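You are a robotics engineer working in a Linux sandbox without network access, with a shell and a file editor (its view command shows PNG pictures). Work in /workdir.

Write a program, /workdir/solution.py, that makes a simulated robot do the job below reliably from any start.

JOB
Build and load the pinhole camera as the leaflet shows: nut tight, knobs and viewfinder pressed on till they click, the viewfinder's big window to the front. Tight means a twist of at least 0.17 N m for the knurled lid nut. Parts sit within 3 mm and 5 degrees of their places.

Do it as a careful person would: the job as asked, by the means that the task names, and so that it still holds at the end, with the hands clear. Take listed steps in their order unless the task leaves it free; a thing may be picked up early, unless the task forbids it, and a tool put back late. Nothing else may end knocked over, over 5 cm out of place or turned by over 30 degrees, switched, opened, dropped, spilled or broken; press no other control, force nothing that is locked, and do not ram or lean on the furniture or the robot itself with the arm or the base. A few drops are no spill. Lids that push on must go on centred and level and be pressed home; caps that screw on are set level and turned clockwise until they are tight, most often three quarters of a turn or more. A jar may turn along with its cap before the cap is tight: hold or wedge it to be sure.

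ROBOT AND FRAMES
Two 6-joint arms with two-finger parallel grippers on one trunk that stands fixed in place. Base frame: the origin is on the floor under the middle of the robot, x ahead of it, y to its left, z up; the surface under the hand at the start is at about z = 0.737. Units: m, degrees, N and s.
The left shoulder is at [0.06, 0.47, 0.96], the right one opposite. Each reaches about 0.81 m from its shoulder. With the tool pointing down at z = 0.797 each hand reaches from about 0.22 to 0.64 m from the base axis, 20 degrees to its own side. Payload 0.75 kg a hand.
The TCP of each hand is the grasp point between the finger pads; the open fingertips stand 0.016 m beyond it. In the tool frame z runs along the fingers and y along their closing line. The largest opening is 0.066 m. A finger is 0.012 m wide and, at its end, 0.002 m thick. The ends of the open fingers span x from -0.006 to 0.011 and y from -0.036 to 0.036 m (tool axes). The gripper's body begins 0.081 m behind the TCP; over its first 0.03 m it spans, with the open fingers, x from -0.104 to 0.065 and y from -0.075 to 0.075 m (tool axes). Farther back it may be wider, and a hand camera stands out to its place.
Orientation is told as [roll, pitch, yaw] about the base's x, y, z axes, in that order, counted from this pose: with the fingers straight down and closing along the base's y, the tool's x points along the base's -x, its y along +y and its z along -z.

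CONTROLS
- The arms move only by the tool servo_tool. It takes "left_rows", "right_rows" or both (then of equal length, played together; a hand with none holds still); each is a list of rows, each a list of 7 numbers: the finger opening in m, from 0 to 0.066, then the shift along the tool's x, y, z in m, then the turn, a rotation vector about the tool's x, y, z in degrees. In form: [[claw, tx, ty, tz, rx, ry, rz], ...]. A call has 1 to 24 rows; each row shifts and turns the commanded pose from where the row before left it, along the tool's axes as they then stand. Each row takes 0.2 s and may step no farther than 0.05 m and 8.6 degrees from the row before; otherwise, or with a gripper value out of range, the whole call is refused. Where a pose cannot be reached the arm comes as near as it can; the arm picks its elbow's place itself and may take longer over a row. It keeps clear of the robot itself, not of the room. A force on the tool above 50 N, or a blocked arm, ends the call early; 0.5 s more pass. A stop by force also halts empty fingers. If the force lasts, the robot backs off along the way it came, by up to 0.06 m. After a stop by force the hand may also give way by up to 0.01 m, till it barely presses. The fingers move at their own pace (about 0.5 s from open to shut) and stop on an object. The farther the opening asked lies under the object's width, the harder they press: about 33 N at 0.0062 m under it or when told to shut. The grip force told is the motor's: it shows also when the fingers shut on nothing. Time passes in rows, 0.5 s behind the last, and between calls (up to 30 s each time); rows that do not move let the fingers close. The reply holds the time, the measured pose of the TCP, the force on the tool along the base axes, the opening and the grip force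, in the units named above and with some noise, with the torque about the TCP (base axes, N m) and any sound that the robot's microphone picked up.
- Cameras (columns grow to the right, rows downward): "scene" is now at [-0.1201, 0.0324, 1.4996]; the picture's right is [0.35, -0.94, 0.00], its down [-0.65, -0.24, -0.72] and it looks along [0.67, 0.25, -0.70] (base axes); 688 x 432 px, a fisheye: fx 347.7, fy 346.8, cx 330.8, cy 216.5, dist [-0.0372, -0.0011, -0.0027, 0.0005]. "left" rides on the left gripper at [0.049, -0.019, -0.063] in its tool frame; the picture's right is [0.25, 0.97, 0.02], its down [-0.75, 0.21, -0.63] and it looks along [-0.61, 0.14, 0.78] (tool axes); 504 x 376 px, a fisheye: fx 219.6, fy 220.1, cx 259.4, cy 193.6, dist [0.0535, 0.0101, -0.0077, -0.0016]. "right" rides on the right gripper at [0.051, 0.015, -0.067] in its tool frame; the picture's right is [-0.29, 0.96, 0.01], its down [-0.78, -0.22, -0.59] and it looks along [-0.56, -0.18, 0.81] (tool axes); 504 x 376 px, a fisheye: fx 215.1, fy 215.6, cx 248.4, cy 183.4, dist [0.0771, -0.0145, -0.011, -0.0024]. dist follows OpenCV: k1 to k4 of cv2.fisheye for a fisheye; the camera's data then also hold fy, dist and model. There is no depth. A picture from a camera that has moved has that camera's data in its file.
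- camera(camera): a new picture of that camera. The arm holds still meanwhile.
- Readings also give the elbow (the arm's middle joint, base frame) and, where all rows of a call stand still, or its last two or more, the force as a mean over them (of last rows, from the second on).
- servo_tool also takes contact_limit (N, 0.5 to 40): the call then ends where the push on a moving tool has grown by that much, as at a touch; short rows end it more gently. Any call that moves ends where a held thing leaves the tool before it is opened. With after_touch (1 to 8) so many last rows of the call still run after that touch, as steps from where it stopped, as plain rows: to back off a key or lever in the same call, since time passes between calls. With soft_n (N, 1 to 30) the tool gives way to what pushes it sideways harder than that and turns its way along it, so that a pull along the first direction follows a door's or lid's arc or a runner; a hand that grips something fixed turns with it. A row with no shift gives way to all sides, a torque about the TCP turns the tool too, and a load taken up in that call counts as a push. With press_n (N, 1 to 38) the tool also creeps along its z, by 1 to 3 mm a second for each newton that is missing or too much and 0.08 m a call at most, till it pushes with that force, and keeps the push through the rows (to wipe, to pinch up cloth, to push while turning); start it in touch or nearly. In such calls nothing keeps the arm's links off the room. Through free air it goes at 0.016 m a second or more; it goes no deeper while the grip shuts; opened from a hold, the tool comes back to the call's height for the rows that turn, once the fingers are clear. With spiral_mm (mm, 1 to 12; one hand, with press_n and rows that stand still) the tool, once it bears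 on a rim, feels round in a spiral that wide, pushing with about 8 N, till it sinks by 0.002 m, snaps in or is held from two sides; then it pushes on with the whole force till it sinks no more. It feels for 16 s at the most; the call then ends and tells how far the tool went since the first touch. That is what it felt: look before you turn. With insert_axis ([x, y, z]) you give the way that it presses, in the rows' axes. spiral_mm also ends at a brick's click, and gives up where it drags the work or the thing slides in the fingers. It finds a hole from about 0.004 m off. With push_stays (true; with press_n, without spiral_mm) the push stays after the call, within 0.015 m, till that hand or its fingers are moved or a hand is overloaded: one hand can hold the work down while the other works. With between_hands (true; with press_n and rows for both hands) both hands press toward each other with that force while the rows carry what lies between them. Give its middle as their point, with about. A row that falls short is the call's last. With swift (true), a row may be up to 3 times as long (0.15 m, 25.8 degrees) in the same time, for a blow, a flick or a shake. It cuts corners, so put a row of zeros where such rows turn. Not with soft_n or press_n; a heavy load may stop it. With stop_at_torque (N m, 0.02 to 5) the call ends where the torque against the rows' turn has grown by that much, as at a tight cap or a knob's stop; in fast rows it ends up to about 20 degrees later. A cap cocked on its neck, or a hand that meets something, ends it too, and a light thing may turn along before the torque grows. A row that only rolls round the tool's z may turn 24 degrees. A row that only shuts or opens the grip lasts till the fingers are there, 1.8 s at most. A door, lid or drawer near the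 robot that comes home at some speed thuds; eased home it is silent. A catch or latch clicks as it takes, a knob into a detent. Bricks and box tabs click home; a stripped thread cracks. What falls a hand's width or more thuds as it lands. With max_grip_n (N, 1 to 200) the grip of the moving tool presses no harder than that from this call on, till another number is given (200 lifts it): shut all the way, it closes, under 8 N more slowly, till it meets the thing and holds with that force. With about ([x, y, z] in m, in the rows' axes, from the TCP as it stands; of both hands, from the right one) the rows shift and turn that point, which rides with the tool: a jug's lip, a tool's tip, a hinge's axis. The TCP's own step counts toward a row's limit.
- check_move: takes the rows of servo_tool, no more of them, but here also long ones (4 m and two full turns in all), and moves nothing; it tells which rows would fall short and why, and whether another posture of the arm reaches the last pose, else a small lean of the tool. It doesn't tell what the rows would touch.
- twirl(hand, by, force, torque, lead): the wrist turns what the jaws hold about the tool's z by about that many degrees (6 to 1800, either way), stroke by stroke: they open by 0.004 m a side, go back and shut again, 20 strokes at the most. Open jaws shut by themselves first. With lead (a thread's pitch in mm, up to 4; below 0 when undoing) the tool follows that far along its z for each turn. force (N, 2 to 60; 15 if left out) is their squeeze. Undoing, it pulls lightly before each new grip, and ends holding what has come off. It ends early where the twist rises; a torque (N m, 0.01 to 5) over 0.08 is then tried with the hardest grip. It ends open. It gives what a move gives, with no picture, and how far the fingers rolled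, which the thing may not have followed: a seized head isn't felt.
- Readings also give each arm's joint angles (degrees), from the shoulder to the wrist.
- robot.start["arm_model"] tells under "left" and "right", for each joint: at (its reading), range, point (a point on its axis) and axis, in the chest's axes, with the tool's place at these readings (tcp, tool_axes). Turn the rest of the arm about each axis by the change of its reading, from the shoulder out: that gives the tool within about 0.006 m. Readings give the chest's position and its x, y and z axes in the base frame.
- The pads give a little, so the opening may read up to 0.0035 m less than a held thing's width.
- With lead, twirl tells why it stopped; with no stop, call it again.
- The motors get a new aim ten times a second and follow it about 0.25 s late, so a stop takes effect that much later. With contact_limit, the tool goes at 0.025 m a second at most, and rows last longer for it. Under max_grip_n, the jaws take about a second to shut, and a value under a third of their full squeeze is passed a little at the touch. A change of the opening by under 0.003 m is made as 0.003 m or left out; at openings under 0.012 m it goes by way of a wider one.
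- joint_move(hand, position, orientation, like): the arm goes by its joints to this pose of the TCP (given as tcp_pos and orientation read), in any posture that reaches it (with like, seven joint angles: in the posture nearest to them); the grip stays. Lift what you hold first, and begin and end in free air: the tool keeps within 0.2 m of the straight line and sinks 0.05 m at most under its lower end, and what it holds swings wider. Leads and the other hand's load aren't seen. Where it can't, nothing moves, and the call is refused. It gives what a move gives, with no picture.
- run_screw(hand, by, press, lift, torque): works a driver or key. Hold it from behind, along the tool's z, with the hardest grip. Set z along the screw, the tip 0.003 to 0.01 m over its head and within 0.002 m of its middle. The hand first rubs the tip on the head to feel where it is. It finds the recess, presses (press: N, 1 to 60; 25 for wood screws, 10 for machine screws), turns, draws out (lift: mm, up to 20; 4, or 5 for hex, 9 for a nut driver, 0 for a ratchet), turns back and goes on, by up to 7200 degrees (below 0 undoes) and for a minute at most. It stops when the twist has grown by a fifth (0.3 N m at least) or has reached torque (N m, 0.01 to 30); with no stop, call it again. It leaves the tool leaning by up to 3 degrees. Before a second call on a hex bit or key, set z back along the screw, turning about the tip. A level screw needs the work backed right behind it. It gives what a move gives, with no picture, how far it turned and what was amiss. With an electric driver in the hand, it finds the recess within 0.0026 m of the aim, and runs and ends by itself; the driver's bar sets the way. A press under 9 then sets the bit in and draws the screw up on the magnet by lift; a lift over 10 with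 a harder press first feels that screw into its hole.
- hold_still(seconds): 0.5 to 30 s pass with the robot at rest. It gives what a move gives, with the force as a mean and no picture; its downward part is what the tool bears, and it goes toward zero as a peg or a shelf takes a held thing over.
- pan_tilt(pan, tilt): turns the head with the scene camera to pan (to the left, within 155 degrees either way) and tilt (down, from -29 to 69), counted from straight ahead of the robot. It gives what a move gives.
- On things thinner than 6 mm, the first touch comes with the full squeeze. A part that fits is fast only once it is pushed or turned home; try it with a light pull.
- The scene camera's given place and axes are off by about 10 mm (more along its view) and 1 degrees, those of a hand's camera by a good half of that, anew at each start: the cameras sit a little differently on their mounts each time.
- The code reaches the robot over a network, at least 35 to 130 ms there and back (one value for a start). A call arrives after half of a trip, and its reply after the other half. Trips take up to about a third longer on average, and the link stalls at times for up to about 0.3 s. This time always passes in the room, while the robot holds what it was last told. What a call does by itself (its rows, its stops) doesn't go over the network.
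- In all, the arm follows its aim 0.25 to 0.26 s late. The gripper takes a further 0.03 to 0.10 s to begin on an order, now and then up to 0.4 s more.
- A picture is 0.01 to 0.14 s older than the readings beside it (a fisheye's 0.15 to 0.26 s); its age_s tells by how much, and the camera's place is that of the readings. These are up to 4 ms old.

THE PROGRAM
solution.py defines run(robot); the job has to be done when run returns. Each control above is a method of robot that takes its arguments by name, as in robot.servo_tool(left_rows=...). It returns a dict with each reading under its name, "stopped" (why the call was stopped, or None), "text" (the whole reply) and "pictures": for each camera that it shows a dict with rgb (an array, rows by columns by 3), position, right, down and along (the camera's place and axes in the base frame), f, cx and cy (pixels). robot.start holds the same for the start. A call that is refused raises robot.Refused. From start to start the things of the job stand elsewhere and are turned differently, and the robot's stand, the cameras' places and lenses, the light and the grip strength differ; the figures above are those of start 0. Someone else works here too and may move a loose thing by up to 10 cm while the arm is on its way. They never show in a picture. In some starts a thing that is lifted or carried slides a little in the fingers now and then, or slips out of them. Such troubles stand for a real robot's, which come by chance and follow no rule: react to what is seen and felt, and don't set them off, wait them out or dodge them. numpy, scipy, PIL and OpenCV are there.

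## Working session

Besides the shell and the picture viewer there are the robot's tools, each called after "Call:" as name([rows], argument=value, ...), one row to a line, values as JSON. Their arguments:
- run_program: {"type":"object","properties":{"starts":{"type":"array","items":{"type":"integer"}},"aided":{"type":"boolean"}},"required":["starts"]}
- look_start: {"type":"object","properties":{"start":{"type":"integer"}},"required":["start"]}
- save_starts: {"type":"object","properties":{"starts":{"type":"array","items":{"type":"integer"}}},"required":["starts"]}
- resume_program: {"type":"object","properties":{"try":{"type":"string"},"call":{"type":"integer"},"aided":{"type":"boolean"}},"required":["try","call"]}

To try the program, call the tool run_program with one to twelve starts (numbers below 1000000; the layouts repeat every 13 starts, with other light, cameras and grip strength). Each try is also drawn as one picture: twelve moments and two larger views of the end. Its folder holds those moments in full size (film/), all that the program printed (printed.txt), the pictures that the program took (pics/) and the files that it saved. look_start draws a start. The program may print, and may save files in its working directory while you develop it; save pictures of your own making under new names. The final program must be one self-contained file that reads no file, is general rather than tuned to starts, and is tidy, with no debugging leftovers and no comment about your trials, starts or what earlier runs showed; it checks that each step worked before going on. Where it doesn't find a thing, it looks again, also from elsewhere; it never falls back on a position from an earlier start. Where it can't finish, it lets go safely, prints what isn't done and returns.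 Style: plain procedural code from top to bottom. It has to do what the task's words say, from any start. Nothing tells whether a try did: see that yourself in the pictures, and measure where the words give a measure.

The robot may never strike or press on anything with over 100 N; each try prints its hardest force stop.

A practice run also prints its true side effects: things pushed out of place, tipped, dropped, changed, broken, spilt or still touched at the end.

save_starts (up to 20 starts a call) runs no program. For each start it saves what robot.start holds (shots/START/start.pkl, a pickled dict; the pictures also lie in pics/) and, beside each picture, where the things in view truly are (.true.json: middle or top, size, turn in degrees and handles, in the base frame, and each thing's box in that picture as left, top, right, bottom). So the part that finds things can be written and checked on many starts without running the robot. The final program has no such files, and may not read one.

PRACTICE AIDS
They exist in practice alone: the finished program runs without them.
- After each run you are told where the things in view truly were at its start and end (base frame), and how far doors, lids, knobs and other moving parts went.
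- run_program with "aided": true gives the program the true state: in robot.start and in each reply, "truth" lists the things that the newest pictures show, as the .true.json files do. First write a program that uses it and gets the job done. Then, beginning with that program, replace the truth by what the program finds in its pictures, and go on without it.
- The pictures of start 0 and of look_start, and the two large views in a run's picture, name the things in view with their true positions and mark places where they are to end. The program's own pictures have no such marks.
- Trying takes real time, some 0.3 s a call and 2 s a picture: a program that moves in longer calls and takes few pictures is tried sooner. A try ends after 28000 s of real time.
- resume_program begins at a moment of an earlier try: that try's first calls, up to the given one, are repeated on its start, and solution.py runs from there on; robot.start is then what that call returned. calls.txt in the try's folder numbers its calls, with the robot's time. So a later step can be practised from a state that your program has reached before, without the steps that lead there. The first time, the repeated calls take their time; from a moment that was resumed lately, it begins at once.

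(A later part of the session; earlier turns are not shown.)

```bash
cd /workdir && ls && ls runs 2>/dev/null | tail -20; cat s; cat n; wc -l src/*.py dev/harness.py; ./s 027
```

```text
build.py
dev
lay.py
n
pics
runs
s
shots
solution.py
src
start0
025_start2
025_start3
025_start4
025_start7
025_start8
025_start9
026_start0
026_start1
026_start11
026_start2
026_start3
026_start4
026_start7
026_start8
027_start14
027_start16
027_start17
027_start19
027_start20
027_start22
#!/usr/bin/env python3
# ./s 025 : one short story per start
import sys,glob,re
for d in sorted(glob.glob('/workdir/runs/%s_start*'%sys.argv[1]),key=lambda d:int(d.split('start')[-1])):
    out=[]
    for l in open(d+'/notes.txt'):
        w=l.split()
        if len(w)<2: continue
        if w[1]=='FITTED':
            m=re.search(r'FITTED (.*?) ?(TRUE off \[(.*)\] yaw (\S+) tilt (\S+)|unseen)?$',l.strip());bad=''
            if m[3]:
                o=[float(x) for x in m[3].split()]
                if sum(x*x for x in o[:2 if m[1]=='nut' else 3])>7 or int(m[5])>3 or (m[1] in('shutter','lid','finder') and abs(int(m[4]))>3): bad='!!%s y%s t%s'%([round(x) for x in o],m[4],m[5])
            out.append('%s@%s%s'%(m[1].upper().replace('SECOND ',''),w[0],bad))
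        elif w[1]=='TIGHT': out.append('TIGHT:%s,z%s'%(w[2][0],(re.findall(r'(\S+) *\]',l) or [''])[0]))
        elif w[1] in('fetch','seat'): out.append(w[1][0])
        elif w[1]=='entered': out.append('e')
        elif w[1]=='stroke': out.append('/')
        elif w[1]=='survey': out.append('survey@'+w[0]+re.sub(r"'|\[\]|WRONG \D* 1\d mm -?\d deg|,",'',' '.join(w[2:])).replace('[]','').strip())
        elif w[1]=='INJECTED': out.append('drop@'+w[0])
        elif w[1] in('STRAINED','LOST') and out and out[-1].startswith('drop@'): pass
        elif w[1] in('move','meeting','forget','LOST','STRAINED','SKIPPED'): out.append(w[1]+':'+w[2]+'@'+w[0])
        elif w[1]=='CRASH': out.append(l.strip()[-400:])
        elif w[1]=='REPLY' and 'snap' not in l and "'taken'" not in l: out.append(w[0]+('LEFT' if 'left the tool' in l else 'FORCE' if 'its limit' in l else ' '.join(w[3:])[:80]))
        elif w[1]=='cpu': out.append('END@'+w[0])
    print(d.split('start')[-1]+':',re.sub(r'(?<= [fse/]) (?=[fse/] )','',' '.join(out)),'|',open(d+'/printed.txt').read().strip()[:30])
#!/usr/bin/env python3
# ./n 019_5 [from [to [exclude-regex]]]
import sys,glob,re
d=sorted(glob.glob('/workdir/runs/'+sys.argv[1].replace('_','_start')))[-1]
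A=sys.argv[2:]+[None]*3
def f(m):
    return '['+' '.join(('%.1f'%float(x)).replace('-0.0','0').replace('.0','') if re.match(r'^-?[\d.]+(e-?\d+)?$',x) else x for x in m.group(1).replace(',',' ').split())+']'
for l in open(d+'/notes.txt').read().split('\n'):
    k=l.split(' ')[0]
    if not k.isdigit() or "'taken'" in l or re.search(r"{'stops so far': '[^']*'}",l) or not int(A[0] or 0)<=int(k)<=int(A[1] or 1e9) or (A[2] and re.search(A[2],l)): continue
    print(re.sub(' +',' ',re.sub(r'\[([^\[\]]*)\]',f,l)))
if not A[1]: print(open(d+'/printed.txt').read(),end='')
    79 src/a_geom.py
    95 src/b_shapes.py
   163 src/c_vision.py
   242 src/d_arm.py
   185 src/e_look.py
   226 src/f_space.py
   157 src/g_find.py
   222 src/gg_survey.py
   154 src/h_grasp.py
   241 src/i_handle.py
    57 src/ii_over.py
   181 src/j_seat.py
   175 src/k_fasten.py
   155 src/m_main.py
   112 dev/harness.py
  2444 total
14: survey@83 move:to@83 drop@96 survey@120 move:to@120 fs drop@185 185{'heard': 'thud'} STRAINED:left@186 LOST:mask@186 survey@211 f 223LEFT STRAINED:left@224 LOST:mask@224 survey@253 ffs meeting:0.881@288 se MASK@347!![0, 0, 0] y0 t180 fs drop@362 362{'heard': 'thud'} STRAINED:left@363 LOST:plate@363 survey@387 f forget:plate@401 survey@424 f forget:plate@437 survey@460 f forget:plate@474 survey@499 SKIPPED:plate@499 fs drop@511 511{'heard': 'thud'} STRAINED:left@512 LOST:shutter@512 survey@540[WRONG shutter 6 mm -179 deg] fs meeting:0.905@557 se SHUTTER@637!![0, 0, 1] y-180 t180 fs drop@658 658{'heard': 'thud'} STRAINED:left@659 LOST:film@659 survey@683 forget:film@683 survey@706 forget:film@706 survey@727 forget:film@727 survey@746 SKIPPED:film@746 fs drop@772 772{'heard': 'thud'} STRAINED:right@773 LOST:spool@773 survey@795 fsfs meeting:0.917@836 se STRAINED:right@877 SPOOL@888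 fs drop@902 survey@927 fse LID@985 fs drop@1000 1000{'heard': 'thud'} STRAINED:right@1001 LOST:nut@1001 survey@1029 fse NUT@1074 fs drop@1091 survey@1117 fs meeting:0.865@1141 se KNOB@1185 fs drop@1202 survey@1227 fs meeting:0.631@1249 se KNOB@1298 fs drop@1315 1315{'heard': 'thud'} STRAINED:left@1316 LOST:finder@1316 survey@1344 fse FINDER@1390 END@1391 | The camera is built and loaded
16: survey@88 move:film@88 move:to@109 drop@123 123FORCE STRAINED:left@124 125{'stopped in row 10 (left hand)': 'the arm was blocked; the commanded pose is no STRAINED:left@126 127FORCE STRAINED:left@128 129FORCE STRAINED:left@130 move:to@139 fs drop@201 201{'heard': 'thud'} STRAINED:left@202 LOST:mask@202 survey@226 fs meeting:0.77@245 fs meeting:0.751@290 fs meeting:0.79@328 se MASK@387 fs drop@402 402{'heard': 'thud'} STRAINED:left@403 LOST:plate@403 survey@430 fs meeting:0.933@449 se PLATE@498 fs drop@514 514{'heard': 'thud'} STRAINED:left@515 LOST:shutter@515 forget:shutter@541 survey@541[shutter] survey@587 forget:shutter@587 survey@619[WRONG shutter 20 mm -170 deg] forget:shutter@619 survey@651[WRONG shutter 19 mm 174 deg] SKIPPED:shutter@651 fs drop@666 se FILM@704 fs drop@716 716{'heard': 'thud'} STRAINED:right@717 LOST:spool@717 survey@741[WRONG shutter 19 mm 174 deg] move:spool@741 fsfs meeting:0.875@798 se SPOOL@858!![0, 3, 0] y23 t180 fs drop@870 870{'heard': 'thud'} STRAINED:right@871 LOST:lid@871 survey@895[WRONG shutter 19 mm 174 deg] fse LID@936 move:nut@936 drop@950 survey@978[WRONG shutter 19 mm 174 deg] fse NUT@1031 fs drop@1045 survey@1068[WRONG shutter 19 mm 174 deg] fs meeting:0.62@1089 se KNOB@1131 fs drop@1155 1155{'heard': 'thud'} STRAINED:right@1156 LOST:second@1156 survey@1180[WRONG shutter 19 mm 174 deg] f forget:second@1184 survey@1208[WRONG shutter 19 mm 174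 deg] f forget:second@1214 survey@1238[WRONG shutter 19 mm 174 deg] fs meeting:0.898@1255 se KNOB@1335 fs drop@1348 1348{'heard': 'thud'} STRAINED:left@1349 LOST:finder@1349 survey@1379[WRONG shutter 19 mm 174 deg] fse FINDER@1427 END@1428 | The camera is built and loaded
17: survey@106 move:lid@106 move:to@124 drop@139 139{'heard': 'thud'} STRAINED:left@140 LOST:body@140 survey@162 move:to@162 fs drop@228 228{'heard': 'thud'} STRAINED:left@229 LOST:mask@229 survey@253 forget:mask@253 survey@279 forget:mask@279 survey@304 forget:mask@304 survey@325 SKIPPED:mask@325 ffs drop@364 364{'heard': 'thud'} STRAINED:left@365 LOST:plate@365 survey@391 ff forget:plate@413 survey@438 ff forget:plate@454 survey@478 fffff SKIPPED:plate@532 fs drop@549 survey@581[  WRONG shutter 5 mm -177 deg] fs meeting:0.752@607 se SHUTTER@693!![0, -1, 0] y-180 t180 fs drop@705 survey@729[ ] fs meeting:0.819@749 se FILM@806 fs drop@832 832{'heard': 'thud'} STRAINED:right@833 LOST:spool@833 survey@857[  ] fs meeting:0.818@875 se STRAINED:left@922 STRAINED:left@928 933FORCE SPOOL@935!![1, -1, 2] y-70 t178 fs drop@951 survey@975[  WRONG body 10 mm -10 deg  WRONG lid 6 mm -179 deg] fsssssssss END@1368 | 
19: survey@86[ ] move:to@86 fs drop@150 150{'heard': 'thud'} STRAINED:left@151 LOST:mask@151 survey@177[   ] fs 189LEFT STRAINED:left@190 LOST:mask@190 survey@212 fs meeting:0.829@232 see MASK@333 fs drop@348 348{'heard': 'thud'} STRAINED:left@349 LOST:plate@349 survey@373[ ] fs meeting:0.877@394 se PLATE@452!![1, 0, 0] y-179 t180 fs drop@467 467{'heard': 'thud'} STRAINED:left@468 LOST:shutter@468 survey@494 fs meeting:0.889@516 se SHUTTER@575 fs drop@597 survey@618 fs meeting:0.79@635 se FILM@703!![-2, 2, 0] y-69 t0 fs drop@721 survey@741 fs meeting:0.849@757 fs meeting:0.837@797 se SPOOL@858!![1, 1, 0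] y33 t180 move:lid@858 drop@871 survey@896 fse LID@946 fs drop@959 959{'heard': 'thud'} STRAINED:right@960 LOST:nut@960 survey@986 move:nut@986 fsese NUT@1081 fs drop@1103 survey@1127 fs meeting:0.811@1150 se KNOB@1226 fs drop@1243 1243{'heard': 'thud'} STRAINED:right@1244 LOST:second@1244 survey@1267 fs meeting:0.68@1285 se KNOB@1333 fs drop@1347 1347{'heard': 'thud'} STRAINED:left@1348 LOST:finder@1348 survey@1376 fse FINDER@1422 END@1423 | The camera is built and loaded
20: survey@89 move:lid@89 move:to@111 drop@127 127FORCE STRAINED:right@128 129FORCE STRAINED:right@130 131FORCE STRAINED:right@132 move:to@142 forget:body@147 survey@166 move:to@166 fs drop@230 survey@268[mask] survey@314[mask] survey@349[mask] survey@396[mask] SKIPPED:mask@396 fs drop@410 survey@464[mask plate] survey@512[mask plate] survey@562[mask plate] survey@612[plate] [WRONG mask 164 mm -8 deg] SKIPPED:plate@612 fs drop@627 survey@691[plate] [WRONG mask 165 mm -8 deg WRONG shutter 6 mm -179 deg] fs meeting:[]@707 ffsfses 796LEFT STRAINED:left@797 fs SKIPPED:shutter@812 fs drop@830 830{'heard': 'thud'} STRAINED:right@831 LOST:film@831 survey@883[plate] [WRONG mask 164 mm -8 deg WRONG shutter 6 mm -179 deg] fs meeting:0.868@906 se FILM@963 fs drop@978 978{'heard': 'thud'} STRAINED:left@979 LOST:spool@979 survey@1004[WRONG mask 161 mm -9 deg WRONG shutter 6 mm -179 deg WRONG plate 29 mm 85 deg] fs meeting:0.953@1027 se SPOOL@1094 fs drop@1108 survey@1132[WRONG mask 148 mm -4 deg WRONG shutter 6 mm -179 deg WRONG plate 29 mm 85 deg] fse LID@1182 fs drop@1197 survey@1223[WRONG mask 148 mm -4 deg WRONG shutter 6 mm -179 deg WRONG plate 29 mm 85 deg] fse NUT@1271!![-1, 0, 3] y67 t180 fs drop@1286 1286{'heard': 'thud'} STRAINED:right@1287 LOST:knob@1287 survey@1316[WRONG mask 148 mm -4 deg WRONG shutter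 6 mm -179 deg WRONG plate 29 mm 85 deg ] f forget:knob@1320 survey@1351[WRONG mask 148 mm -4 deg WRONG shutter 6 mm -179 deg WRONG plate 29 mm 85 deg ] f forget:knob@1356 survey@1382[WRONG mask 148 mm -4 deg WRONG shutter 6 mm -179 deg WRONG plate 29 mm 85 deg ] f forget:knob@1386 survey@1414[WRONG mask 148 mm -4 deg WRONG shutter 6 mm -179 deg WRONG plate 29 mm 85 deg ] SKIPPED:knob@1414 fs drop@1429 1429{'heard': 'thud'} STRAINED:right@1430 LOST:second@1430 survey@1459[WRONG mask 148 mm -4 deg WRONG shutter 6 mm -179 deg WRONG plate 29 mm 85 deg WRONG knob 78 mm 0 deg] fs meeting:0.795@1479 se KNOB@1535 fs drop@1549 1549{'heard': 'thud'} STRAINED:left@1550 LOST:finder@1550 forget:finder@1574 survey@1574[finder] [WRONG mask 148 mm -4 deg WRONG shutter 6 mm -179 deg WRONG plate 29 mm 85 deg ] forget:finder@1604 survey@1604[finder] [WRONG mask 148 mm -4 deg WRONG shutter 6 mm -179 deg WRONG plate 29 mm 85 deg ] forget:finder@1626 survey@1626[finder] [WRONG mask 148 mm -4 deg WRONG shutter 6 mm -179 deg WRONG plate 29 mm 85 deg ] survey@1658[WRONG mask 148 mm -4 deg WRONG shutter 6 mm -179 deg WRONG plate 29 mm 85 deg  WRONG finder 59 mm 144 deg] SKIPPED:finder@1658 END@1660 | The camera is built and loaded
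22: survey@86 move:to@86 drop@103 survey@128 move:to@128 fs drop@197 197{'heard': 'thud'} STRAINED:left@198 LOST:mask@198 survey@224 f 233FORCE ffs meeting:0.793@274 se MASK@323!![0, 0, -1] y-180 t180 fs drop@337 survey@363 fs meeting:0.942@384 se PLATE@435!![-1, 0, -1] y0 t180 fs drop@449 survey@478 fs meeting:0.864@495 se SHUTTER@570 fs drop@588 survey@612 fse FILM@692 fs drop@715 survey@740 fs meeting:0.88@762 se SPOOL@820!![1, 3, -1] y81 t0 move:lid@820 drop@837 survey@862 move:lid@862 fse LID@932 fs drop@950 950{'heard': 'thud'} STRAINED:right@951 LOST:nut@951 survey@976 fse NUT@1014 fs drop@1027 1027{'heard': 'thud'} STRAINED:right@1028 LOST:knob@1028 survey@1061[knob] survey@1091[knob] survey@1137[knob] survey@1169[knob] SKIPPED:knob@1169 fs drop@1181 1181{'heard': 'thud'} STRAINED:right@1182 LOST:second@1182 survey@1217[second knob] survey@1252[second knob] survey@1286[second knob] survey@1323[second knob] SKIPPED:second@1323 fs drop@1337 survey@1377 fse FINDER@1430 END@1432 | The camera is built and loaded
```

```bash
cd /workdir && cat dev/harness.py && cat src/m_main.py
```

```text
# ================= dev harness
import pickle, time, traceback, copy
np.set_printoptions(suppress=True, linewidth=200, precision=2)
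NAMES = {'pinhole camera body': 'body', 'film roll': 'film', 'empty spool': 'spool', 'frame mask': 'mask', 'pinhole plate': 'plate',
         'shutter slide': 'shutter', 'camera lid': 'lid', 'knurled lid nut': 'nut', 'winding knob': 'knob', 'viewfinder': 'finder',
         'slide holder': 'slide holder', 'knob holder': 'knob holder', 'camera leaflet': 'leaflet'}
DEV = {'n': 0, 'views': [], 'calls': [], 'truth': {}, 'notes': [], 'tag': None, 'states': {}}

class Spy:
    def __init__(s, robot):
        s.r = robot; s.start = robot.start; s.Refused = robot.Refused; s.see(robot.start)
    def see(s, r):
        DEV['last_truth'] = r.get('truth')
        for t in r.get('truth') or []:
            n = NAMES.get(t['name'], t['name'])
            if n == 'knob':
                d = {k: length(np.array(DEV['truth'][k]['centre']) - t['centre']) if k in DEV['truth'] else 0.02 for k in ('knob', 'second knob')}
                n = min(d, key=d.get)
            DEV['truth'][n] = t
    def __getattr__(s, name):
        def call(**kw):
            drop = False
            if name == 'servo_tool' and DEV.get('armed'):
                key = [k for k in kw if 'rows' in k][0]; rows = kw[key]; cum = np.cumsum([length(np.array(x[1:4])) for x in rows])
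                if rows[0][0] == 0 and cum[-1] > 0.1:
                    k = min(15, int(np.searchsorted(cum, RNG.uniform(0.04, 0.22))))
                    kw = {key: rows[:k + 1] + [[min(0.066, DEV['armed'][1] + 0.014)] + [0] * 6] * 4 + [[0] * 7] * 4}; drop = True
            r = getattr(s.r, name)(**kw); DEV['n'] += 1; s.see(r)
            if drop:
                note('INJECTED', DEV['armed'][0], k); r = dict(r, stopped='injected'); DEV['dropped'].append(DEV.pop('armed')[0])
            DEV['calls'].append((DEV['n'], name, kw, {k: v for k, v in r.items() if k != 'pictures'}))
            odd = {k: v for k, v in r.items() if k not in s.start and 'mean force' not in k and 'joints allow' not in k and k not in ('truth', 'taken', 'stops so far')}
            if odd: note('  REPLY', name, str(odd)[:400])
            return r
        return call

def note(*a):
    DEV['notes'].append('%d %s' % (DEV['n'], ' '.join(('%.3g' % x if isinstance(x, float) else str(x)) for x in a)))
    with open('notes.txt', 'a') as f: f.write(DEV['notes'][-1] + '\n')
    if a[0] == '  closed' and INJECT:
        DEV['armed'] = (a[1], a[3] * MM) if a[1] not in DEV['dropped'] and a[1] == DEV.get('part', 'body') and a[1] in INJECT else None
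    if a[0] == 'survey' and DEV['dropped'] and DEV['last_truth'] is not None:
        n = DEV['dropped'][-1]; note('  lies', [(k, t['centre'], t['tilt']) for k, t in DEV['truth'].items() if k.endswith(n.split()[-1])])
    DEV['surveys'] = 0 if a[0] == 'FITTED' else DEV.get('surveys', 0) + (a[0] == 'survey')
    DEV['tries'] = 0 if a[0] == 'FITTED' else DEV.get('tries', 0) + (a[0] in ('fetch', 'seat', 'move', 'bring body'))
    if a[0] != 'cpu' and (DEV['surveys'] > MOST_SURVEYS or DEV['tries'] > MOST_TRIES): raise StopRun()

RNG = np.random.default_rng()
INJECT = [n for n in RESTS if n != 'body' or RNG.random() < .6]
DEV['dropped'] = []
_fit_part, _tighten_nut = fit_part, tighten_nut
def fit_part(job, name):
    DEV.update(part=name, surveys=0, tries=0)
    try:
        return _fit_part(job, name)
    except StopRun:
        if not INJECT or name == 'lid': raise
        DEV.update(surveys=0, tries=0); note('SKIPPED', name)
        for h in HANDS: free_hand(job, h)
        return True
def tighten_nut(job):
    return bool(INJECT) or _tighten_nut(job)
MOST_SURVEYS = 3
MOST_TRIES = 11
class StopRun(Exception): pass
def light(job):
    return copy.deepcopy({k: v for k, v in job.items() if k not in ('robot', 'shapes', 'reading', 'views', 'overview', 'sightings')})

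_make_view = make_view
def make_view(job, camera, picture):
    v = _make_view(job, camera, picture); v['n'] = DEV['n']
    st = light(job); st['sightings'] = list(job['sightings'])
    DEV['views'].append({'n': DEV['n'], 'camera': camera, 'tag': DEV['tag'], 'picture': {k: x for k, x in picture.items() if k != 'rgb'}, 'job': st, 'truth': DEV['last_truth']})
    return v

def true_pose(job, name, t=None):
    t = t or DEV['truth'][name]
    return shift(t['centre']) @ turn(Z * t['yaw'] * DEG) @ turn(X * (np.pi if t['tilt'] > 150 else 0)) @ shift(-job['shapes'][name]['middle'])

def rel_truth(job, name):
    if not DEV['last_truth']: return ''
    b = DEV['truth']['body']
    B = shift(b['centre']) @ turn(Z * b['yaw'] * DEG) @ shift(np.array([0, 4, -45.5]) * MM * job['scale'])
    want = np.array(SEATS[name][0]) * MM * job['scale'] + job['shapes'][name]['middle']
    ts = [t for t in DEV['last_truth'] if NAMES.get(t['name']) == name.replace('second ', '')]
    if not ts: return 'unseen'
    t = min(ts, key=lambda t: length(apply(inv(B), t['centre']) - want))
    return 'TRUE off %s yaw %d tilt %d' % ((apply(inv(B), t['centre']) - want) / MM, (t['yaw'] - b['yaw'] + 180) % 360 - 180, t['tilt'])

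def against_truth(job):
    out = []
    for n, P in job['places'].items():
        ts = [t for k, t in DEV['truth'].items() if k.replace('second ', '') == n.replace('second ', '') and n != 'leaflet']
        if not ts: continue
        c = apply(P, job['shapes'][n]['middle']); t = min(ts, key=lambda t: length(c - t['centre']))
        yaw = 0 if n in ROUND else wrap(heading(P[:, 0]) - t['yaw'] * DEG) / DEG
        if n in ('mask', 'plate') or n in NESTS: yaw = (yaw + 90) % 180 - 90
        if length(c - t['centre']) > .012 or abs(yaw) > 6: out.append('WRONG %s %d mm %d deg' % (n, length(c - t['centre']) / MM, yaw))
    return out

def run(robot):
    t0 = time.process_time()
    try:
        main(Spy(robot))
    except StopRun:
        pass
    except Exception:
        note('CRASH', ' | '.join(l.strip() for l in traceback.format_exc().split('\n') if '^^' not in l)[-700:])
    note('cpu', time.process_time() - t0)
    pickle.dump(DEV, open('dev.pkl', 'wb'))

# ---------------------------------------------------------------- the job

def choose_work_spot(job):
    """Where to build the camera: between the arms, and off the holders, which have to stay where they are."""
    holders = np.vstack([np.zeros((1, 4))] + [part_skin(job, name, job["places"][name]) for name in NESTS if name in job["places"]])
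    for x, y in sorted(np.mgrid[0:0.13:0.02, -0.1:0.11:0.02].reshape(2, -1).T, key=length):
        job["work_spot"] = shift(0.33 + x, y, job["table"]) @ turn(Z * -75 * DEG)
        if not at_work_spot(job, holders):
            break


def body_goals(job):
    """Where to take the body, best first: to the work spot, near it, or if it has fallen over, with its stud toward an arm."""
    body, spot = job["places"]["body"], job["work_spot"]
    goals = [shift(ahead * X) @ spun(spot, yaw * DEG) for ahead in (0, 0.06, 0.12) for yaw in (0, 45, -45, 180, 135, -135, 90, -90)]
    for hand in () if is_upright(job, "body") else HANDS:
        lying = spun(body, heading(SHOULDER[hand] - spot[:3, 3]) - heading(body[:, 2]))
        goals.append(shift((spot[:3, 3] - apply(lying, job["shapes"]["body"]["middle"])) * (1, 1, 0)) @ lying)
    return goals


def bring_body(job):
    """Clear the work spot and stand the body on it, turning it in stages if need be. Gives whether it is there."""
    empty = [hand for hand in HANDS if not job[hand]["holds"]]
    for attempt in range(16):
        if "body" in missing(job) or attempt and len(missing(job)) > job["not_found"]:
            survey(job)
        if "body" in missing(job):
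            continue
        choose_work_spot(job)
        off = gap(job["places"]["body"], job["work_spot"])
        in_the_way = [name for name, pose in job["places"].items() if name in SEATS and at_work_spot(job, part_skin(job, name, pose))]
        plans = [(name, plan) for name in in_the_way for plan in [plan_grasp(job, name)] if plan]
        note("bring body", in_the_way, off / UNITS)
        if plans:
            move_part(job, *plans[0], plans[0][1]["hand"])
        elif length(off[:2]) < 0.02 and length(off[3:]) < 8 * DEG:
            return True
        else:
            move_to(job, "body", [goal for goal in body_goals(job) if not crowded(job, "body", goal)])
        for hand in empty:
            free_hand(job, hand)
    return False


def has_body(job):
    """Whether the body is where it is believed to be, or can be found and brought back."""
    return "body" in job["places"] or bring_body(job)


def get_ready(job):
    """Calibrate on the body, find all parts and bring the body between the arms."""
    for hand in HANDS:
        park(job, hand)
    if not any(spot_body(job, pan) and study_body(job, FIRST_LOOKS) for pan in (0, 12, -12)):
        return False
    survey(job)
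    return bring_body(job) and any(study_body(job, CLOSE_LOOKS) for _ in range(3))


def is_upright(job, name):
    up = job["places"][name][2, 2]
    return (abs(up) if name == "nut" else up) > 0.9


def suits(job, hand, name):
    """Whether a part's seat lies about as near to one arm as to the other, or nearer."""
    seat = apply(job["places"]["body"], np.array(SEATS[name][0]) * job["scale"] * MM)
    return length(seat - SHOULDER[hand]) < length(seat - SHOULDER[OTHER[hand]]) + 0.03


def fetch(job, name):
    """Take the next step toward holding a part in a grip that suits its seat."""
    plan = plan_grasp(job, name, lambda hand, grasp: seating_cost(job, hand, name, grasp))
    if not plan and (holder_of(job, name) or not is_upright(job, name)):
        takes = {hand: top_grasps(job, OTHER[hand], name) for hand in HANDS}
        plan = plan_grasp(job, name, lambda hand, grasp: 0 if plan_meeting(job, hand, name, grasp, takes[hand])[0] < np.inf else np.inf)
    if plan:
        note("fetch", name, plan["hand"], float(plan["cost"]), lean_of(job["places"][name] @ plan["pose"]) / DEG)
        return pick(job, name, plan)
    plan = not holder_of(job, name) and plan_grasp(job, name)
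    if not plan:
        return forget(job, name)
    fitter = plan["hand"] if is_upright(job, name) else OTHER[plan["hand"]]
    return move_part(job, name, plan, plan["hand"] if suits(job, fitter, name) else OTHER[plan["hand"]])


def assign_knobs(job):
    """The knobs are alike: give one that must be passed across, to turn it over, the seat on the taking hand's side."""
    if all(name in job["places"] for name in KNOBS):
        lying = [name for name in KNOBS if not is_upright(job, name)]
        if len(lying) == 1 and suits(job, nearest_hand(job["places"][lying[0]][:3, 3]), lying[0]):
            job["places"].update(zip(KNOBS, [job["places"][name] for name in KNOBS[::-1]]))


def seat_part(job, hand):
    """Bring the held part home, or to the other hand if this grip doesn't suit. Gives whether it is home."""
    name = job[hand]["holds"]
    _, seat, drop = best_seating(job, hand, name, grasp_of(job, hand), 5 * DEG)
    note("seat", name, hand, seat is not None, drop)
    if seat is None:
        if not hand_over(job, hand):
            free_hand(job, hand)
        return False
    if not enter(job, hand, seat):
        return False
    park(job, OTHER[hand])
    if name in DROPPED_IN:
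        return drop_in(job, hand, seat, drop)
    return press_on(job, hand, seat) if name in PRESSED_ON else lay_on(job, hand, seat, (6 if name == "nut" else 3.3) * MM)


def fit_part(job, name):
    """Find a part, take it and fit it, going back a step where one fails. Gives whether it is fitted."""
    assign_knobs(job)
    for _ in range(16):
        if not has_body(job):
            break
        for hand in HANDS:
            if job[hand]["holds"] and not still_holds(job, hand):
                free_hand(job, hand)
        holding = [hand for hand in HANDS if job[hand]["holds"] == name]
        if not holding and name not in job["places"]:
            survey(job)
        elif not holding:
            fetch(job, name)
        elif seat_part(job, holding[0]):
            job["fitted"].append(name)
            set_scale(job, job["scale"])
            update_place(job, [snap(job, holding[0])], "body")
            note("FITTED", name, rel_truth(job, name))
            return True
    return False


def run(robot):
    job = new_job(robot)
    to_do = [f"fit the {name}" for name in SEATS]
    to_do.insert(to_do.index("fit the nut") + 1, "tighten the nut")
    try:
        for name in SEATS if get_ready(job) else ():
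            if not fit_part(job, name):
                break
            to_do.remove(f"fit the {name}")
            if name == "nut":
                if not any(has_body(job) and tighten_nut(job) for _ in range(3)):
                    break
                to_do.remove("tighten the nut")
    except robot.Refused as refusal:
        print("The robot refused a move:", refusal)
    for hand in HANDS:
        free_hand(job, hand)
    for hand in HANDS * 2:
        park(job, hand)
    print("Not done: " + ", ".join(to_do) + "." if to_do else "The camera is built and loaded.")
```

```bash
cd /workdir && cat src/a_geom.py src/b_shapes.py src/c_vision.py
```

```text
import cv2
import numpy as np
from scipy import ndimage
from scipy.optimize import least_squares, linear_sum_assignment
from scipy.spatial.distance import cdist
from scipy.spatial.transform import Rotation

MM = 0.001
DEG = np.pi / 180
X, Y, Z = np.eye(3)
HANDS = ("left", "right")
OTHER = {"left": "right", "right": "left"}


# ---------------------------------------------------------------- poses (4 x 4 matrices)

def unit(v):
    v = np.asarray(v, float)
    return v / np.maximum(np.linalg.norm(v, axis=-1, keepdims=True), 1e-12)


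def length(v):
    return float(np.linalg.norm(v))


def shift(x, y=None, z=None):
    pose = np.eye(4)
    pose[:3, 3] = x if y is None else (x, y, z)
    return pose


def turn(vector):
    pose = np.eye(4)
    pose[:3, :3] = cv2.Rodrigues(np.array(vector, float))[0]
    return pose


def frame(x_axis, y_axis, z_axis, origin):
    pose = np.eye(4)
    pose[:3] = np.column_stack([x_axis, y_axis, z_axis, origin])
    return pose


def inv(pose):
    back = np.eye(4)
    back[:3, :3] = pose[:3, :3].T
    back[:3, 3] = -pose[:3, :3].T @ pose[:3, 3]
    return back


def apply(pose, points):
    return np.asarray(points) @ pose[:3, :3].T + pose[:3, 3]


def moved(pose, step):
    """The pose shifted by step[:3] and turned about its own origin by step[3:], in outer axes."""
    new = turn(step[3:]) @ pose
    new[:3, 3] = pose[:3, 3] + step[:3]
    return new


def gap(pose, goal):
    """The step that takes pose to goal."""
    spin = Rotation.from_matrix(goal[:3, :3] @ pose[:3, :3].T).as_rotvec()
    return np.concatenate([goal[:3, 3] - pose[:3, 3], spin])


def angle_between(a, b):
    return float(np.arccos(np.clip(unit(a) @ unit(b), -1, 1)))


def heading(v):
    return float(np.arctan2(v[1], v[0]))


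def wrap(angle):
    return (angle + np.pi) % (2 * np.pi) - np.pi


# ---------------------------------------------------------------- the kit's shapes, in mm at nominal size

PAINTS = {                      # colour relative to the table top
    "table": (0.92, 0.92, 0.92), "wood": (0.44, 0.32, 0.23), "hollow": (0.06, 0.04, 0.02), "brass": (0.6, 0.43, 0.12),
    "pale": (0.73, 0.6, 0.47), "steel": (0.25, 0.24, 0.24), "black": (0.18, 0.18, 0.18), "yellow": (0.79, 0.62, 0.14),
    "green": (0.25, 0.4, 0.29), "red": (0.5, 0.19, 0.17), "beech": (0.86, 0.71, 0.53), "oak": (0.68, 0.54, 0.37),
    "chrome": (0.7, 0.7, 0.7), "polished": (0.55, 0.38, 0.1), "shade": (0.26, 0.18, 0.08), "print": (0.6, 0.55, 0.5),
}
COLOURS = np.array(list(PAINTS.values()))
GLOSSY = [list(PAINTS).index(paint) for paint in ("chrome", "polished", "print", "oak", "beech")]   # these may look dark or light
TONE_SPREADS = np.array([(0.6, 0.12 + 0.2 * (r - g) / r, 0.12 + 0.3 * (g - b) / g) for r, g, b in COLOURS])
TONE_SPREADS[GLOSSY[:3]] = (1.2, 0.2, 0.2), (1.5, 0.25, 0.5), (1.0, 0.3, 0.4)
EDGE_NOISE = 0.35               # pixels
TOP = 72.0                      # the body's rim
LID = 8.0                       # the lid's thickness


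def box(x0, x1, y0, y1, z0, z1, paint):
    return [(None, (x0, y0, z0), (x1, y1, z1), paint)]


def rod(x, y, radius, z0, z1, paint):
    return [(2, (x - radius, y - radius, z0), (x + radius, y + radius, z1), paint)]


def boss(z, radius, y0, y1, paint):
    return [(1, (-radius, y0, z - radius), (radius, y1, z + radius), paint)]


def opening(x0, x1, y0, y1, paint="hollow", layer=1):
    return box(x0, x1, y0, y1, TOP - 1, TOP + 0.02 * layer, paint)


def lid_hole(x, y, radius):
    return rod(x, y, radius, -0.02, LID + 0.02, "shade")


def mirrored(solids):
    return solids + [(axis, (-hi[0], *lo[1:]), (-lo[0], *hi[1:]), paint) for axis, lo, hi, paint in solids]


REEL_ENDS = rod(0, 0, 12.45, 0, 2, "black") + rod(0, 0, 12.45, 60, 62, "black") + rod(0, 0, 5.3, 61, 62.02, "hollow")
SOLIDS = {
    "body": box(-75, 75, -28, 28, 1.4, TOP, "wood") + opening(-33, 33, -22.9, -7.15) + opening(-33, 33, 2.15, 23)
    + rod(0, -2.5, 2.9, TOP, 90.1, "brass") + box(31, 65.4, -28.3, -27, 15.4, 27.4, "brass")
    + mirrored(opening(42.6, 69.67, -7.5, 19.5) + opening(32, 42, 15.15, 23) + opening(41, 43, 15.15, 19.5)
               + opening(32, 35.56, 7.55, 11.47) + rod(56.35, -18.2, 1.8, TOP, 77.7, "brass")
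               + opening(15.5, 19.1, -22.9, -17, "steel", 2) + opening(12.45, 16, -20.05, -17, "steel", 2)
               + box(14.1, 18, -35.8, -28, 16.1, 62.2, "pale") + box(10.6, 15, -35.8, -33.1, 16.1, 62.2, "pale")),
    "film": REEL_ENDS + rod(0, 0, 11.7, 2, 60, "yellow") + rod(0, 0, 11.8, 21.5, 40.5, "green"),
    "spool": REEL_ENDS + rod(0, 0, 6.4, 2, 60, "black"),
    "mask": mirrored(box(28.4, 35, -1.5, 1.5, 0, 64, "black")) + box(-35, 35, -1.5, 1.5, 60.5, 64, "black")
    + box(-35, 35, -1.5, 1.5, 0, 3.5, "black"),
    "plate": box(-15, 15, -0.8, 0.8, 0, 64, "brass") + boss(32, 5.8, -1, 1, "black"),
    "shutter": box(-13, 13, -2, 2, 0, 68, "red") + boss(51.6, 3.8, -7, -2, "brass"),
    "lid": box(-75, 75, -28, 28, 0, LID, "beech") + rod(-29, 0, 3.3, LID, 13, "brass") + lid_hole(0, -2.55, 3.2)
    + mirrored(lid_hole(56, 5.85, 3.5) + lid_hole(56, -18.1, 2.55)),
    "nut": rod(0, 0, 10.85, 0, 11, "polished") + rod(0, 0, 3.2, -0.02, 11.02, "hollow"),
    "knob": rod(0, 0, 3.2, 0, 15, "chrome") + rod(0, 0, 7, 15, 17.7, "black") + rod(0, 0, 10.85, 17.7, 28, "black"),
    "finder": box(-8.85, 8.85, -13, 13, 7.7, 21, "chrome") + box(-8.8, 8.8, -12.9, 12.9, 0, 7.7, "chrome")
    + box(-7.5, 7.5, -13.2, -12, 8.8, 19.3, "black") + boss(13.8, 3.1, 12, 13.2, "black"),
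    "slide holder": box(-45, 45, -62, 62, 0, 16, "oak"),
    "knob holder": box(-42, 42, -18, 18, 0, 18, "oak"),
}
SOLIDS["second knob"] = SOLIDS["knob"]


def make_shape(solids, scale):
    """Solids in metres (boxes, and rods along an axis), with points along all their edges."""
    solids = [(axis, np.array(lo) * scale * MM, np.array(hi) * scale * MM, list(PAINTS).index(p)) for axis, lo, hi, p in solids]
    lows, highs = np.array([s[1] for s in solids]), np.array([s[2] for s in solids])
    low, high = lows.min(0), highs.max(0)
    spacing = float(np.clip(length(high - low) / 80, 0.8 * MM, 2 * MM))
    points, ways = [], []
    for axis, lo, hi, _ in solids:
        if axis is not None:
            along, radius = np.eye(3)[axis], (hi[0] - lo[0]) / 2
            a = np.linspace(0, 2 * np.pi, max(12, int(2 * np.pi * radius / spacing)), endpoint=False)[:, None]
            out = np.cos(a) * X + np.sin(a) * np.cross(along, X)
            for sign in (-1, 1):
                points.append((lo + hi + sign * along * (hi - lo)) / 2 + radius * out)
                ways.append(np.cross(along, out))
            continue
        for k in range(3):
            count = int(np.ceil((hi[k] - lo[k]) / spacing))
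            for first in (lo, hi):
                for second in (lo, hi):
                    p = np.zeros((count, 3))
                    p[:, k] = lo[k] + (np.arange(count) + 0.5) / count * (hi[k] - lo[k])
                    p[:, k - 1], p[:, k - 2] = first[k - 1], second[k - 2]
                    points.append(p)
                    ways.append(np.tile(np.eye(3)[k], (count, 1)))
    return {"solids": solids, "low": low, "high": high, "middle": (low + high) / 2, "radius": length(high - low) / 2 + MM,
            "centres": (lows + highs) / 2, "halves": (highs - lows) / 2, "round": np.array([s[0] == 2 for s in solids]),
            "spacing": spacing, "edge_points": np.vstack(points), "edge_ways": np.vstack(ways)}
# ---------------------------------------------------------------- cameras and ray casting

def project(view, points):
    """Pixels of points in a fisheye view."""
    p = apply(inv(view["pose"]), points)
    off = np.hypot(p[..., 0], p[..., 1]) + 1e-12
    angle = np.arctan2(off, p[..., 2])
    bent = angle * np.polyval([*view["dist"][::-1], 1], np.minimum(angle, 1.4) ** 2) / off
    return np.stack([view["cx"] + view["f"] * bent * p[..., 0], view["cy"] + view["fy"] * bent * p[..., 1]], -1)


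def rays(view, pixels):
    """Directions in which the pixels of a view look."""
    pixels = np.asarray(pixels, float)
    x = (pixels[..., 0] - view["cx"]) / view["f"]
    y = (pixels[..., 1] - view["cy"]) / view["fy"]
    bent = np.hypot(x, y) + 1e-12
    table = np.linspace(0, 1.4, 300)
    angle = np.interp(bent, table * np.polyval([*view["dist"][::-1], 1], table ** 2), table)
    side = np.sin(angle) / bent
    return np.stack([x * side, y * side, np.cos(angle)], -1) @ view["pose"][:3, :3].T


def on_level(view, pixels, height):
    """Where the pixels' rays meet a level plane."""
    eye, way = view["pose"][:3, 3], rays(view, pixels)
    return eye + way * ((height - eye[2]) / np.minimum(way[..., 2:], -1e-3))


def sample(image, pixels):
    pixels = np.asarray(pixels, np.float32)
    flat = pixels.ndim == 2
    values = cv2.remap(image, pixels[None] if flat else pixels, None, cv2.INTER_LINEAR, borderMode=cv2.BORDER_CONSTANT)
    return values[0] if flat else values


def cast(shape, eye, ways):
    """Distance and paint of the first solid of a shape that each ray meets (inf and -1 for none)."""
    depth = np.full(len(ways), np.inf)
    paint = np.full(len(ways), -1)
    w = np.where(np.abs(ways) < 1e-9, 1e-9, ways).T.copy()
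    for axis, low, high, colour in shape["solids"]:
        near, far = -np.inf, np.inf
        for k in range(3) if axis is None else [axis]:
            a, b = (low[k] - eye[k]) / w[k], (high[k] - eye[k]) / w[k]
            near, far = np.maximum(near, np.minimum(a, b)), np.minimum(far, np.maximum(a, b))
        if axis is not None:
            e, k = eye - (low + high) / 2, 3 - axis
            flat = w[0] ** 2 + w[k] ** 2
            middle = -(e[0] * w[0] + e[k] * w[k]) / flat
            square = middle ** 2 - (e[0] ** 2 + e[k] ** 2 - (high[0] - low[0]) ** 2 / 4) / flat
            half = np.where(square > 0, np.sqrt(np.abs(square)), -1.0)
            near, far = np.maximum(near, middle - half), np.minimum(far, middle + half)
        hit = (near < far) & (near > 0) & (near < depth)
        depth[hit], paint[hit] = near[hit], colour
    return depth, paint


def cast_all(view, placed, pixels):
    """Distance, paint and number of the nearest of several (shape, pose) pairs at each pixel."""
    eye, ways = view["pose"][:3, 3], rays(view, pixels)
    depth = np.full(len(ways), np.inf)
    paint = np.zeros(len(ways), int)
    owner = np.full(len(ways), -1)
    for number, (shape, pose) in enumerate(placed):
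        middle = apply(pose, shape["middle"]) - eye
        close = np.flatnonzero(middle @ middle - (ways @ middle) ** 2 < shape["radius"] ** 2)
        if len(close):
            d, p = cast(shape, apply(inv(pose), eye), ways[close] @ pose[:3, :3])
            nearer = d < depth[close]
            depth[close[nearer]], paint[close[nearer]], owner[close[nearer]] = d[nearer], p[nearer], number
    return depth, paint, owner


# ---------------------------------------------------------------- fitting a shape to the edges in a picture

def outline(view, shape, pose, others):
    """The edge points of a shape that should show in a view: points, picture normals, colour steps (zero for any)."""
    eye = apply(inv(pose), view["pose"][:3, 3])
    points, along = [shape["edge_points"]], [shape["edge_ways"]]
    for axis, low, high, _ in shape["solids"]:
        centre, radius = (low[:2] + high[:2]) / 2, (high[0] - low[0]) / 2
        away = length(eye[:2] - centre)
        heights = np.arange(low[2] + shape["spacing"] / 2, high[2], shape["spacing"])
        if axis == 2 and away > radius and len(heights):
            for sign in (-1, 1):
                a = heading(eye[:2] - centre) + sign * np.arccos(radius / away)
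                points.append(np.append(centre + radius * np.array([np.cos(a), np.sin(a)]), 0) + heights[:, None] * Z)
                along.append(np.tile(Z, (len(heights), 1)))
    points, along = np.vstack(points), np.vstack(along)
    pixels = project(view, apply(pose, points))
    normals = unit(project(view, apply(pose, points + 1e-4 * along)) - pixels)[:, ::-1] * (1, -1)
    fingers = ndimage.map_coordinates(view["fingers"], pixels.T[::-1], order=0, cval=np.inf)
    free = (sample(view["free"], pixels) > 0.99) & (fingers > np.linalg.norm(points - eye, axis=1) + 3 * MM)
    points, pixels, normals = points[free], pixels[free], normals[free]
    n = len(points)
    probes = np.vstack([pixels + k * normals for k in (-0.02, 0.02, -1.3, 1.3)])
    depth, paint, _ = (a.reshape(4, n) for a in cast_all(view, [(shape, pose), *others], probes))
    own = np.abs(depth[:2].min(0) - np.linalg.norm(points - eye, axis=1)) < 0.7 * MM
    step = COLOURS[paint[1]] - COLOURS[paint[0]]
    unknown = np.isin(paint[:2], GLOSSY).any(0) & ((np.linalg.norm(step, axis=1) < 0.62) | (paint[:2] == 0).any(0))
    unknown |= np.isfinite(fingers[free]) | ((paint[:2] == 0).sum(0) == 1) & ~in_work_area(on_level(view, pixels, view["table"]))
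    shows = own & (unknown | (np.linalg.norm(step, axis=1) > 0.12)) & (paint[0] == paint[2]) & (paint[1] == paint[3])
    return points[shows], normals[shows], np.where(unknown[:, None], 0, step)[shows]


def edge_peaks(view, pixels, normals, steps, reach):
    """Along each normal, the places (in pixels) and strengths of colour steps like the expected one."""
    offsets = np.arange(-reach - 1.5, reach + 1.75, 0.5)
    path = pixels[:, None] + offsets[:, None] * normals[:, None]
    sideways = (normals[:, ::-1] * (1, -1))[:, None]
    colour = sum(sample(view["image"], path + k * sideways) for k in (-1.2, 0, 1.2)) / 3
    slope = colour[:, 4:] + colour[:, 3:-1] - colour[:, 1:-3] - colour[:, :-4]
    size, whole = np.linalg.norm(steps, axis=1)[:, None], np.linalg.norm(slope, axis=2) + 1e-6
    match = np.where(size > 0, np.einsum("nkc,nc->nk", slope, steps) / np.maximum(size, 1e-6), whole)
    alike = np.clip(match / whole, 0, 1)[:, 1:-1]
    before, here, after = match[:, :-2], match[:, 1:-1], match[:, 2:]
    peak = (here > before) & (here >= after) & (sample(view["free"], path)[:, 3:-3] > 0.99)
    place = offsets[3:-3] + np.clip(0.25 * (after - before) / np.maximum(2 * here - before - after, 1e-9), -0.25, 0.25)
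    strength = np.clip(np.where(size > 0, (here - 0.04) / (0.6 * size + 1e-6), (here - 0.07) / 0.2), 0, 1) * alike ** 2 * peak
    best = np.argsort(-strength, axis=1)[:, :4]
    return np.take_along_axis(place, best, 1), np.take_along_axis(strength, best, 1)


def measure_edges(view, shape, pose, others, reach):
    """For each point of the outline: the edges near it, their strengths, and how it moves with the pose."""
    points, normals, steps = outline(view, shape, pose, others)
    if not len(points):
        return np.zeros((0, 4)), np.zeros((0, 4)), np.zeros((0, 6))
    world = apply(pose, points)
    pixels = project(view, world)
    pull = np.column_stack([np.sum((project(view, world + 1e-5 * e) - pixels) * normals, 1) / 1e-5 for e in (X, Y, Z)])
    return *edge_peaks(view, pixels, normals, steps, reach), np.hstack([pull, np.cross(world - pose[:3, 3], pull)])


def fit_edges(views, shape, pose, freedom, others=(), reaches=(8, 4, 2), centre=None):
    """Fit a shape's pose to views. The columns of freedom are the steps (one sigma each) it may take from centre.

    Gives the pose, the share of the outline that was found, and the information matrix of the fit."""
    centre = pose if centre is None else centre
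    amount = np.linalg.lstsq(freedom, gap(centre, pose), rcond=None)[0]
    found = {"pose": pose, "share": 0.0, "count": 0, "information": np.zeros((6, 6))}
    for reach in reaches:
        place, strength, full = (np.vstack(a) for a in zip(*(measure_edges(v, shape, pose, others, reach) for v in views)))
        if len(place) < 12:
            return {**found, "share": 0.0}
        slopes = full @ freedom
        worth = min(1.0, 150 / len(place)) / EDGE_NOISE ** 2
        change = np.zeros(len(amount))
        for width in reach * np.array([0.8, 0.6, 0.45, 0.35, 0.3, 0.3]):
            miss = place - (slopes @ change)[:, None]
            vote = strength * np.exp(-0.5 * (miss / width) ** 2)
            total = vote.sum(1)
            target = (vote * place).sum(1) / (total + 1e-9)
            weight = total / (total + 0.3) * worth / max(1.0, width) ** 2
            normal_matrix = slopes.T @ (slopes * weight[:, None]) + np.eye(len(amount))
            change = np.linalg.solve(normal_matrix, slopes.T @ (weight * target) - amount)
        amount = amount + change
        pose = moved(centre, freedom @ amount)
        miss = place - (slopes @ change)[:, None]
        hit = (np.minimum(2.5 * strength, 1) * np.exp(-0.5 * (miss / (0.8 if len(views) == 1 else 1.2)) ** 2)).max(1)
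        found = {"pose": pose, "share": float(hit.mean()), "count": len(place), "information": full.T @ (full * weight[:, None])}
    return found
```

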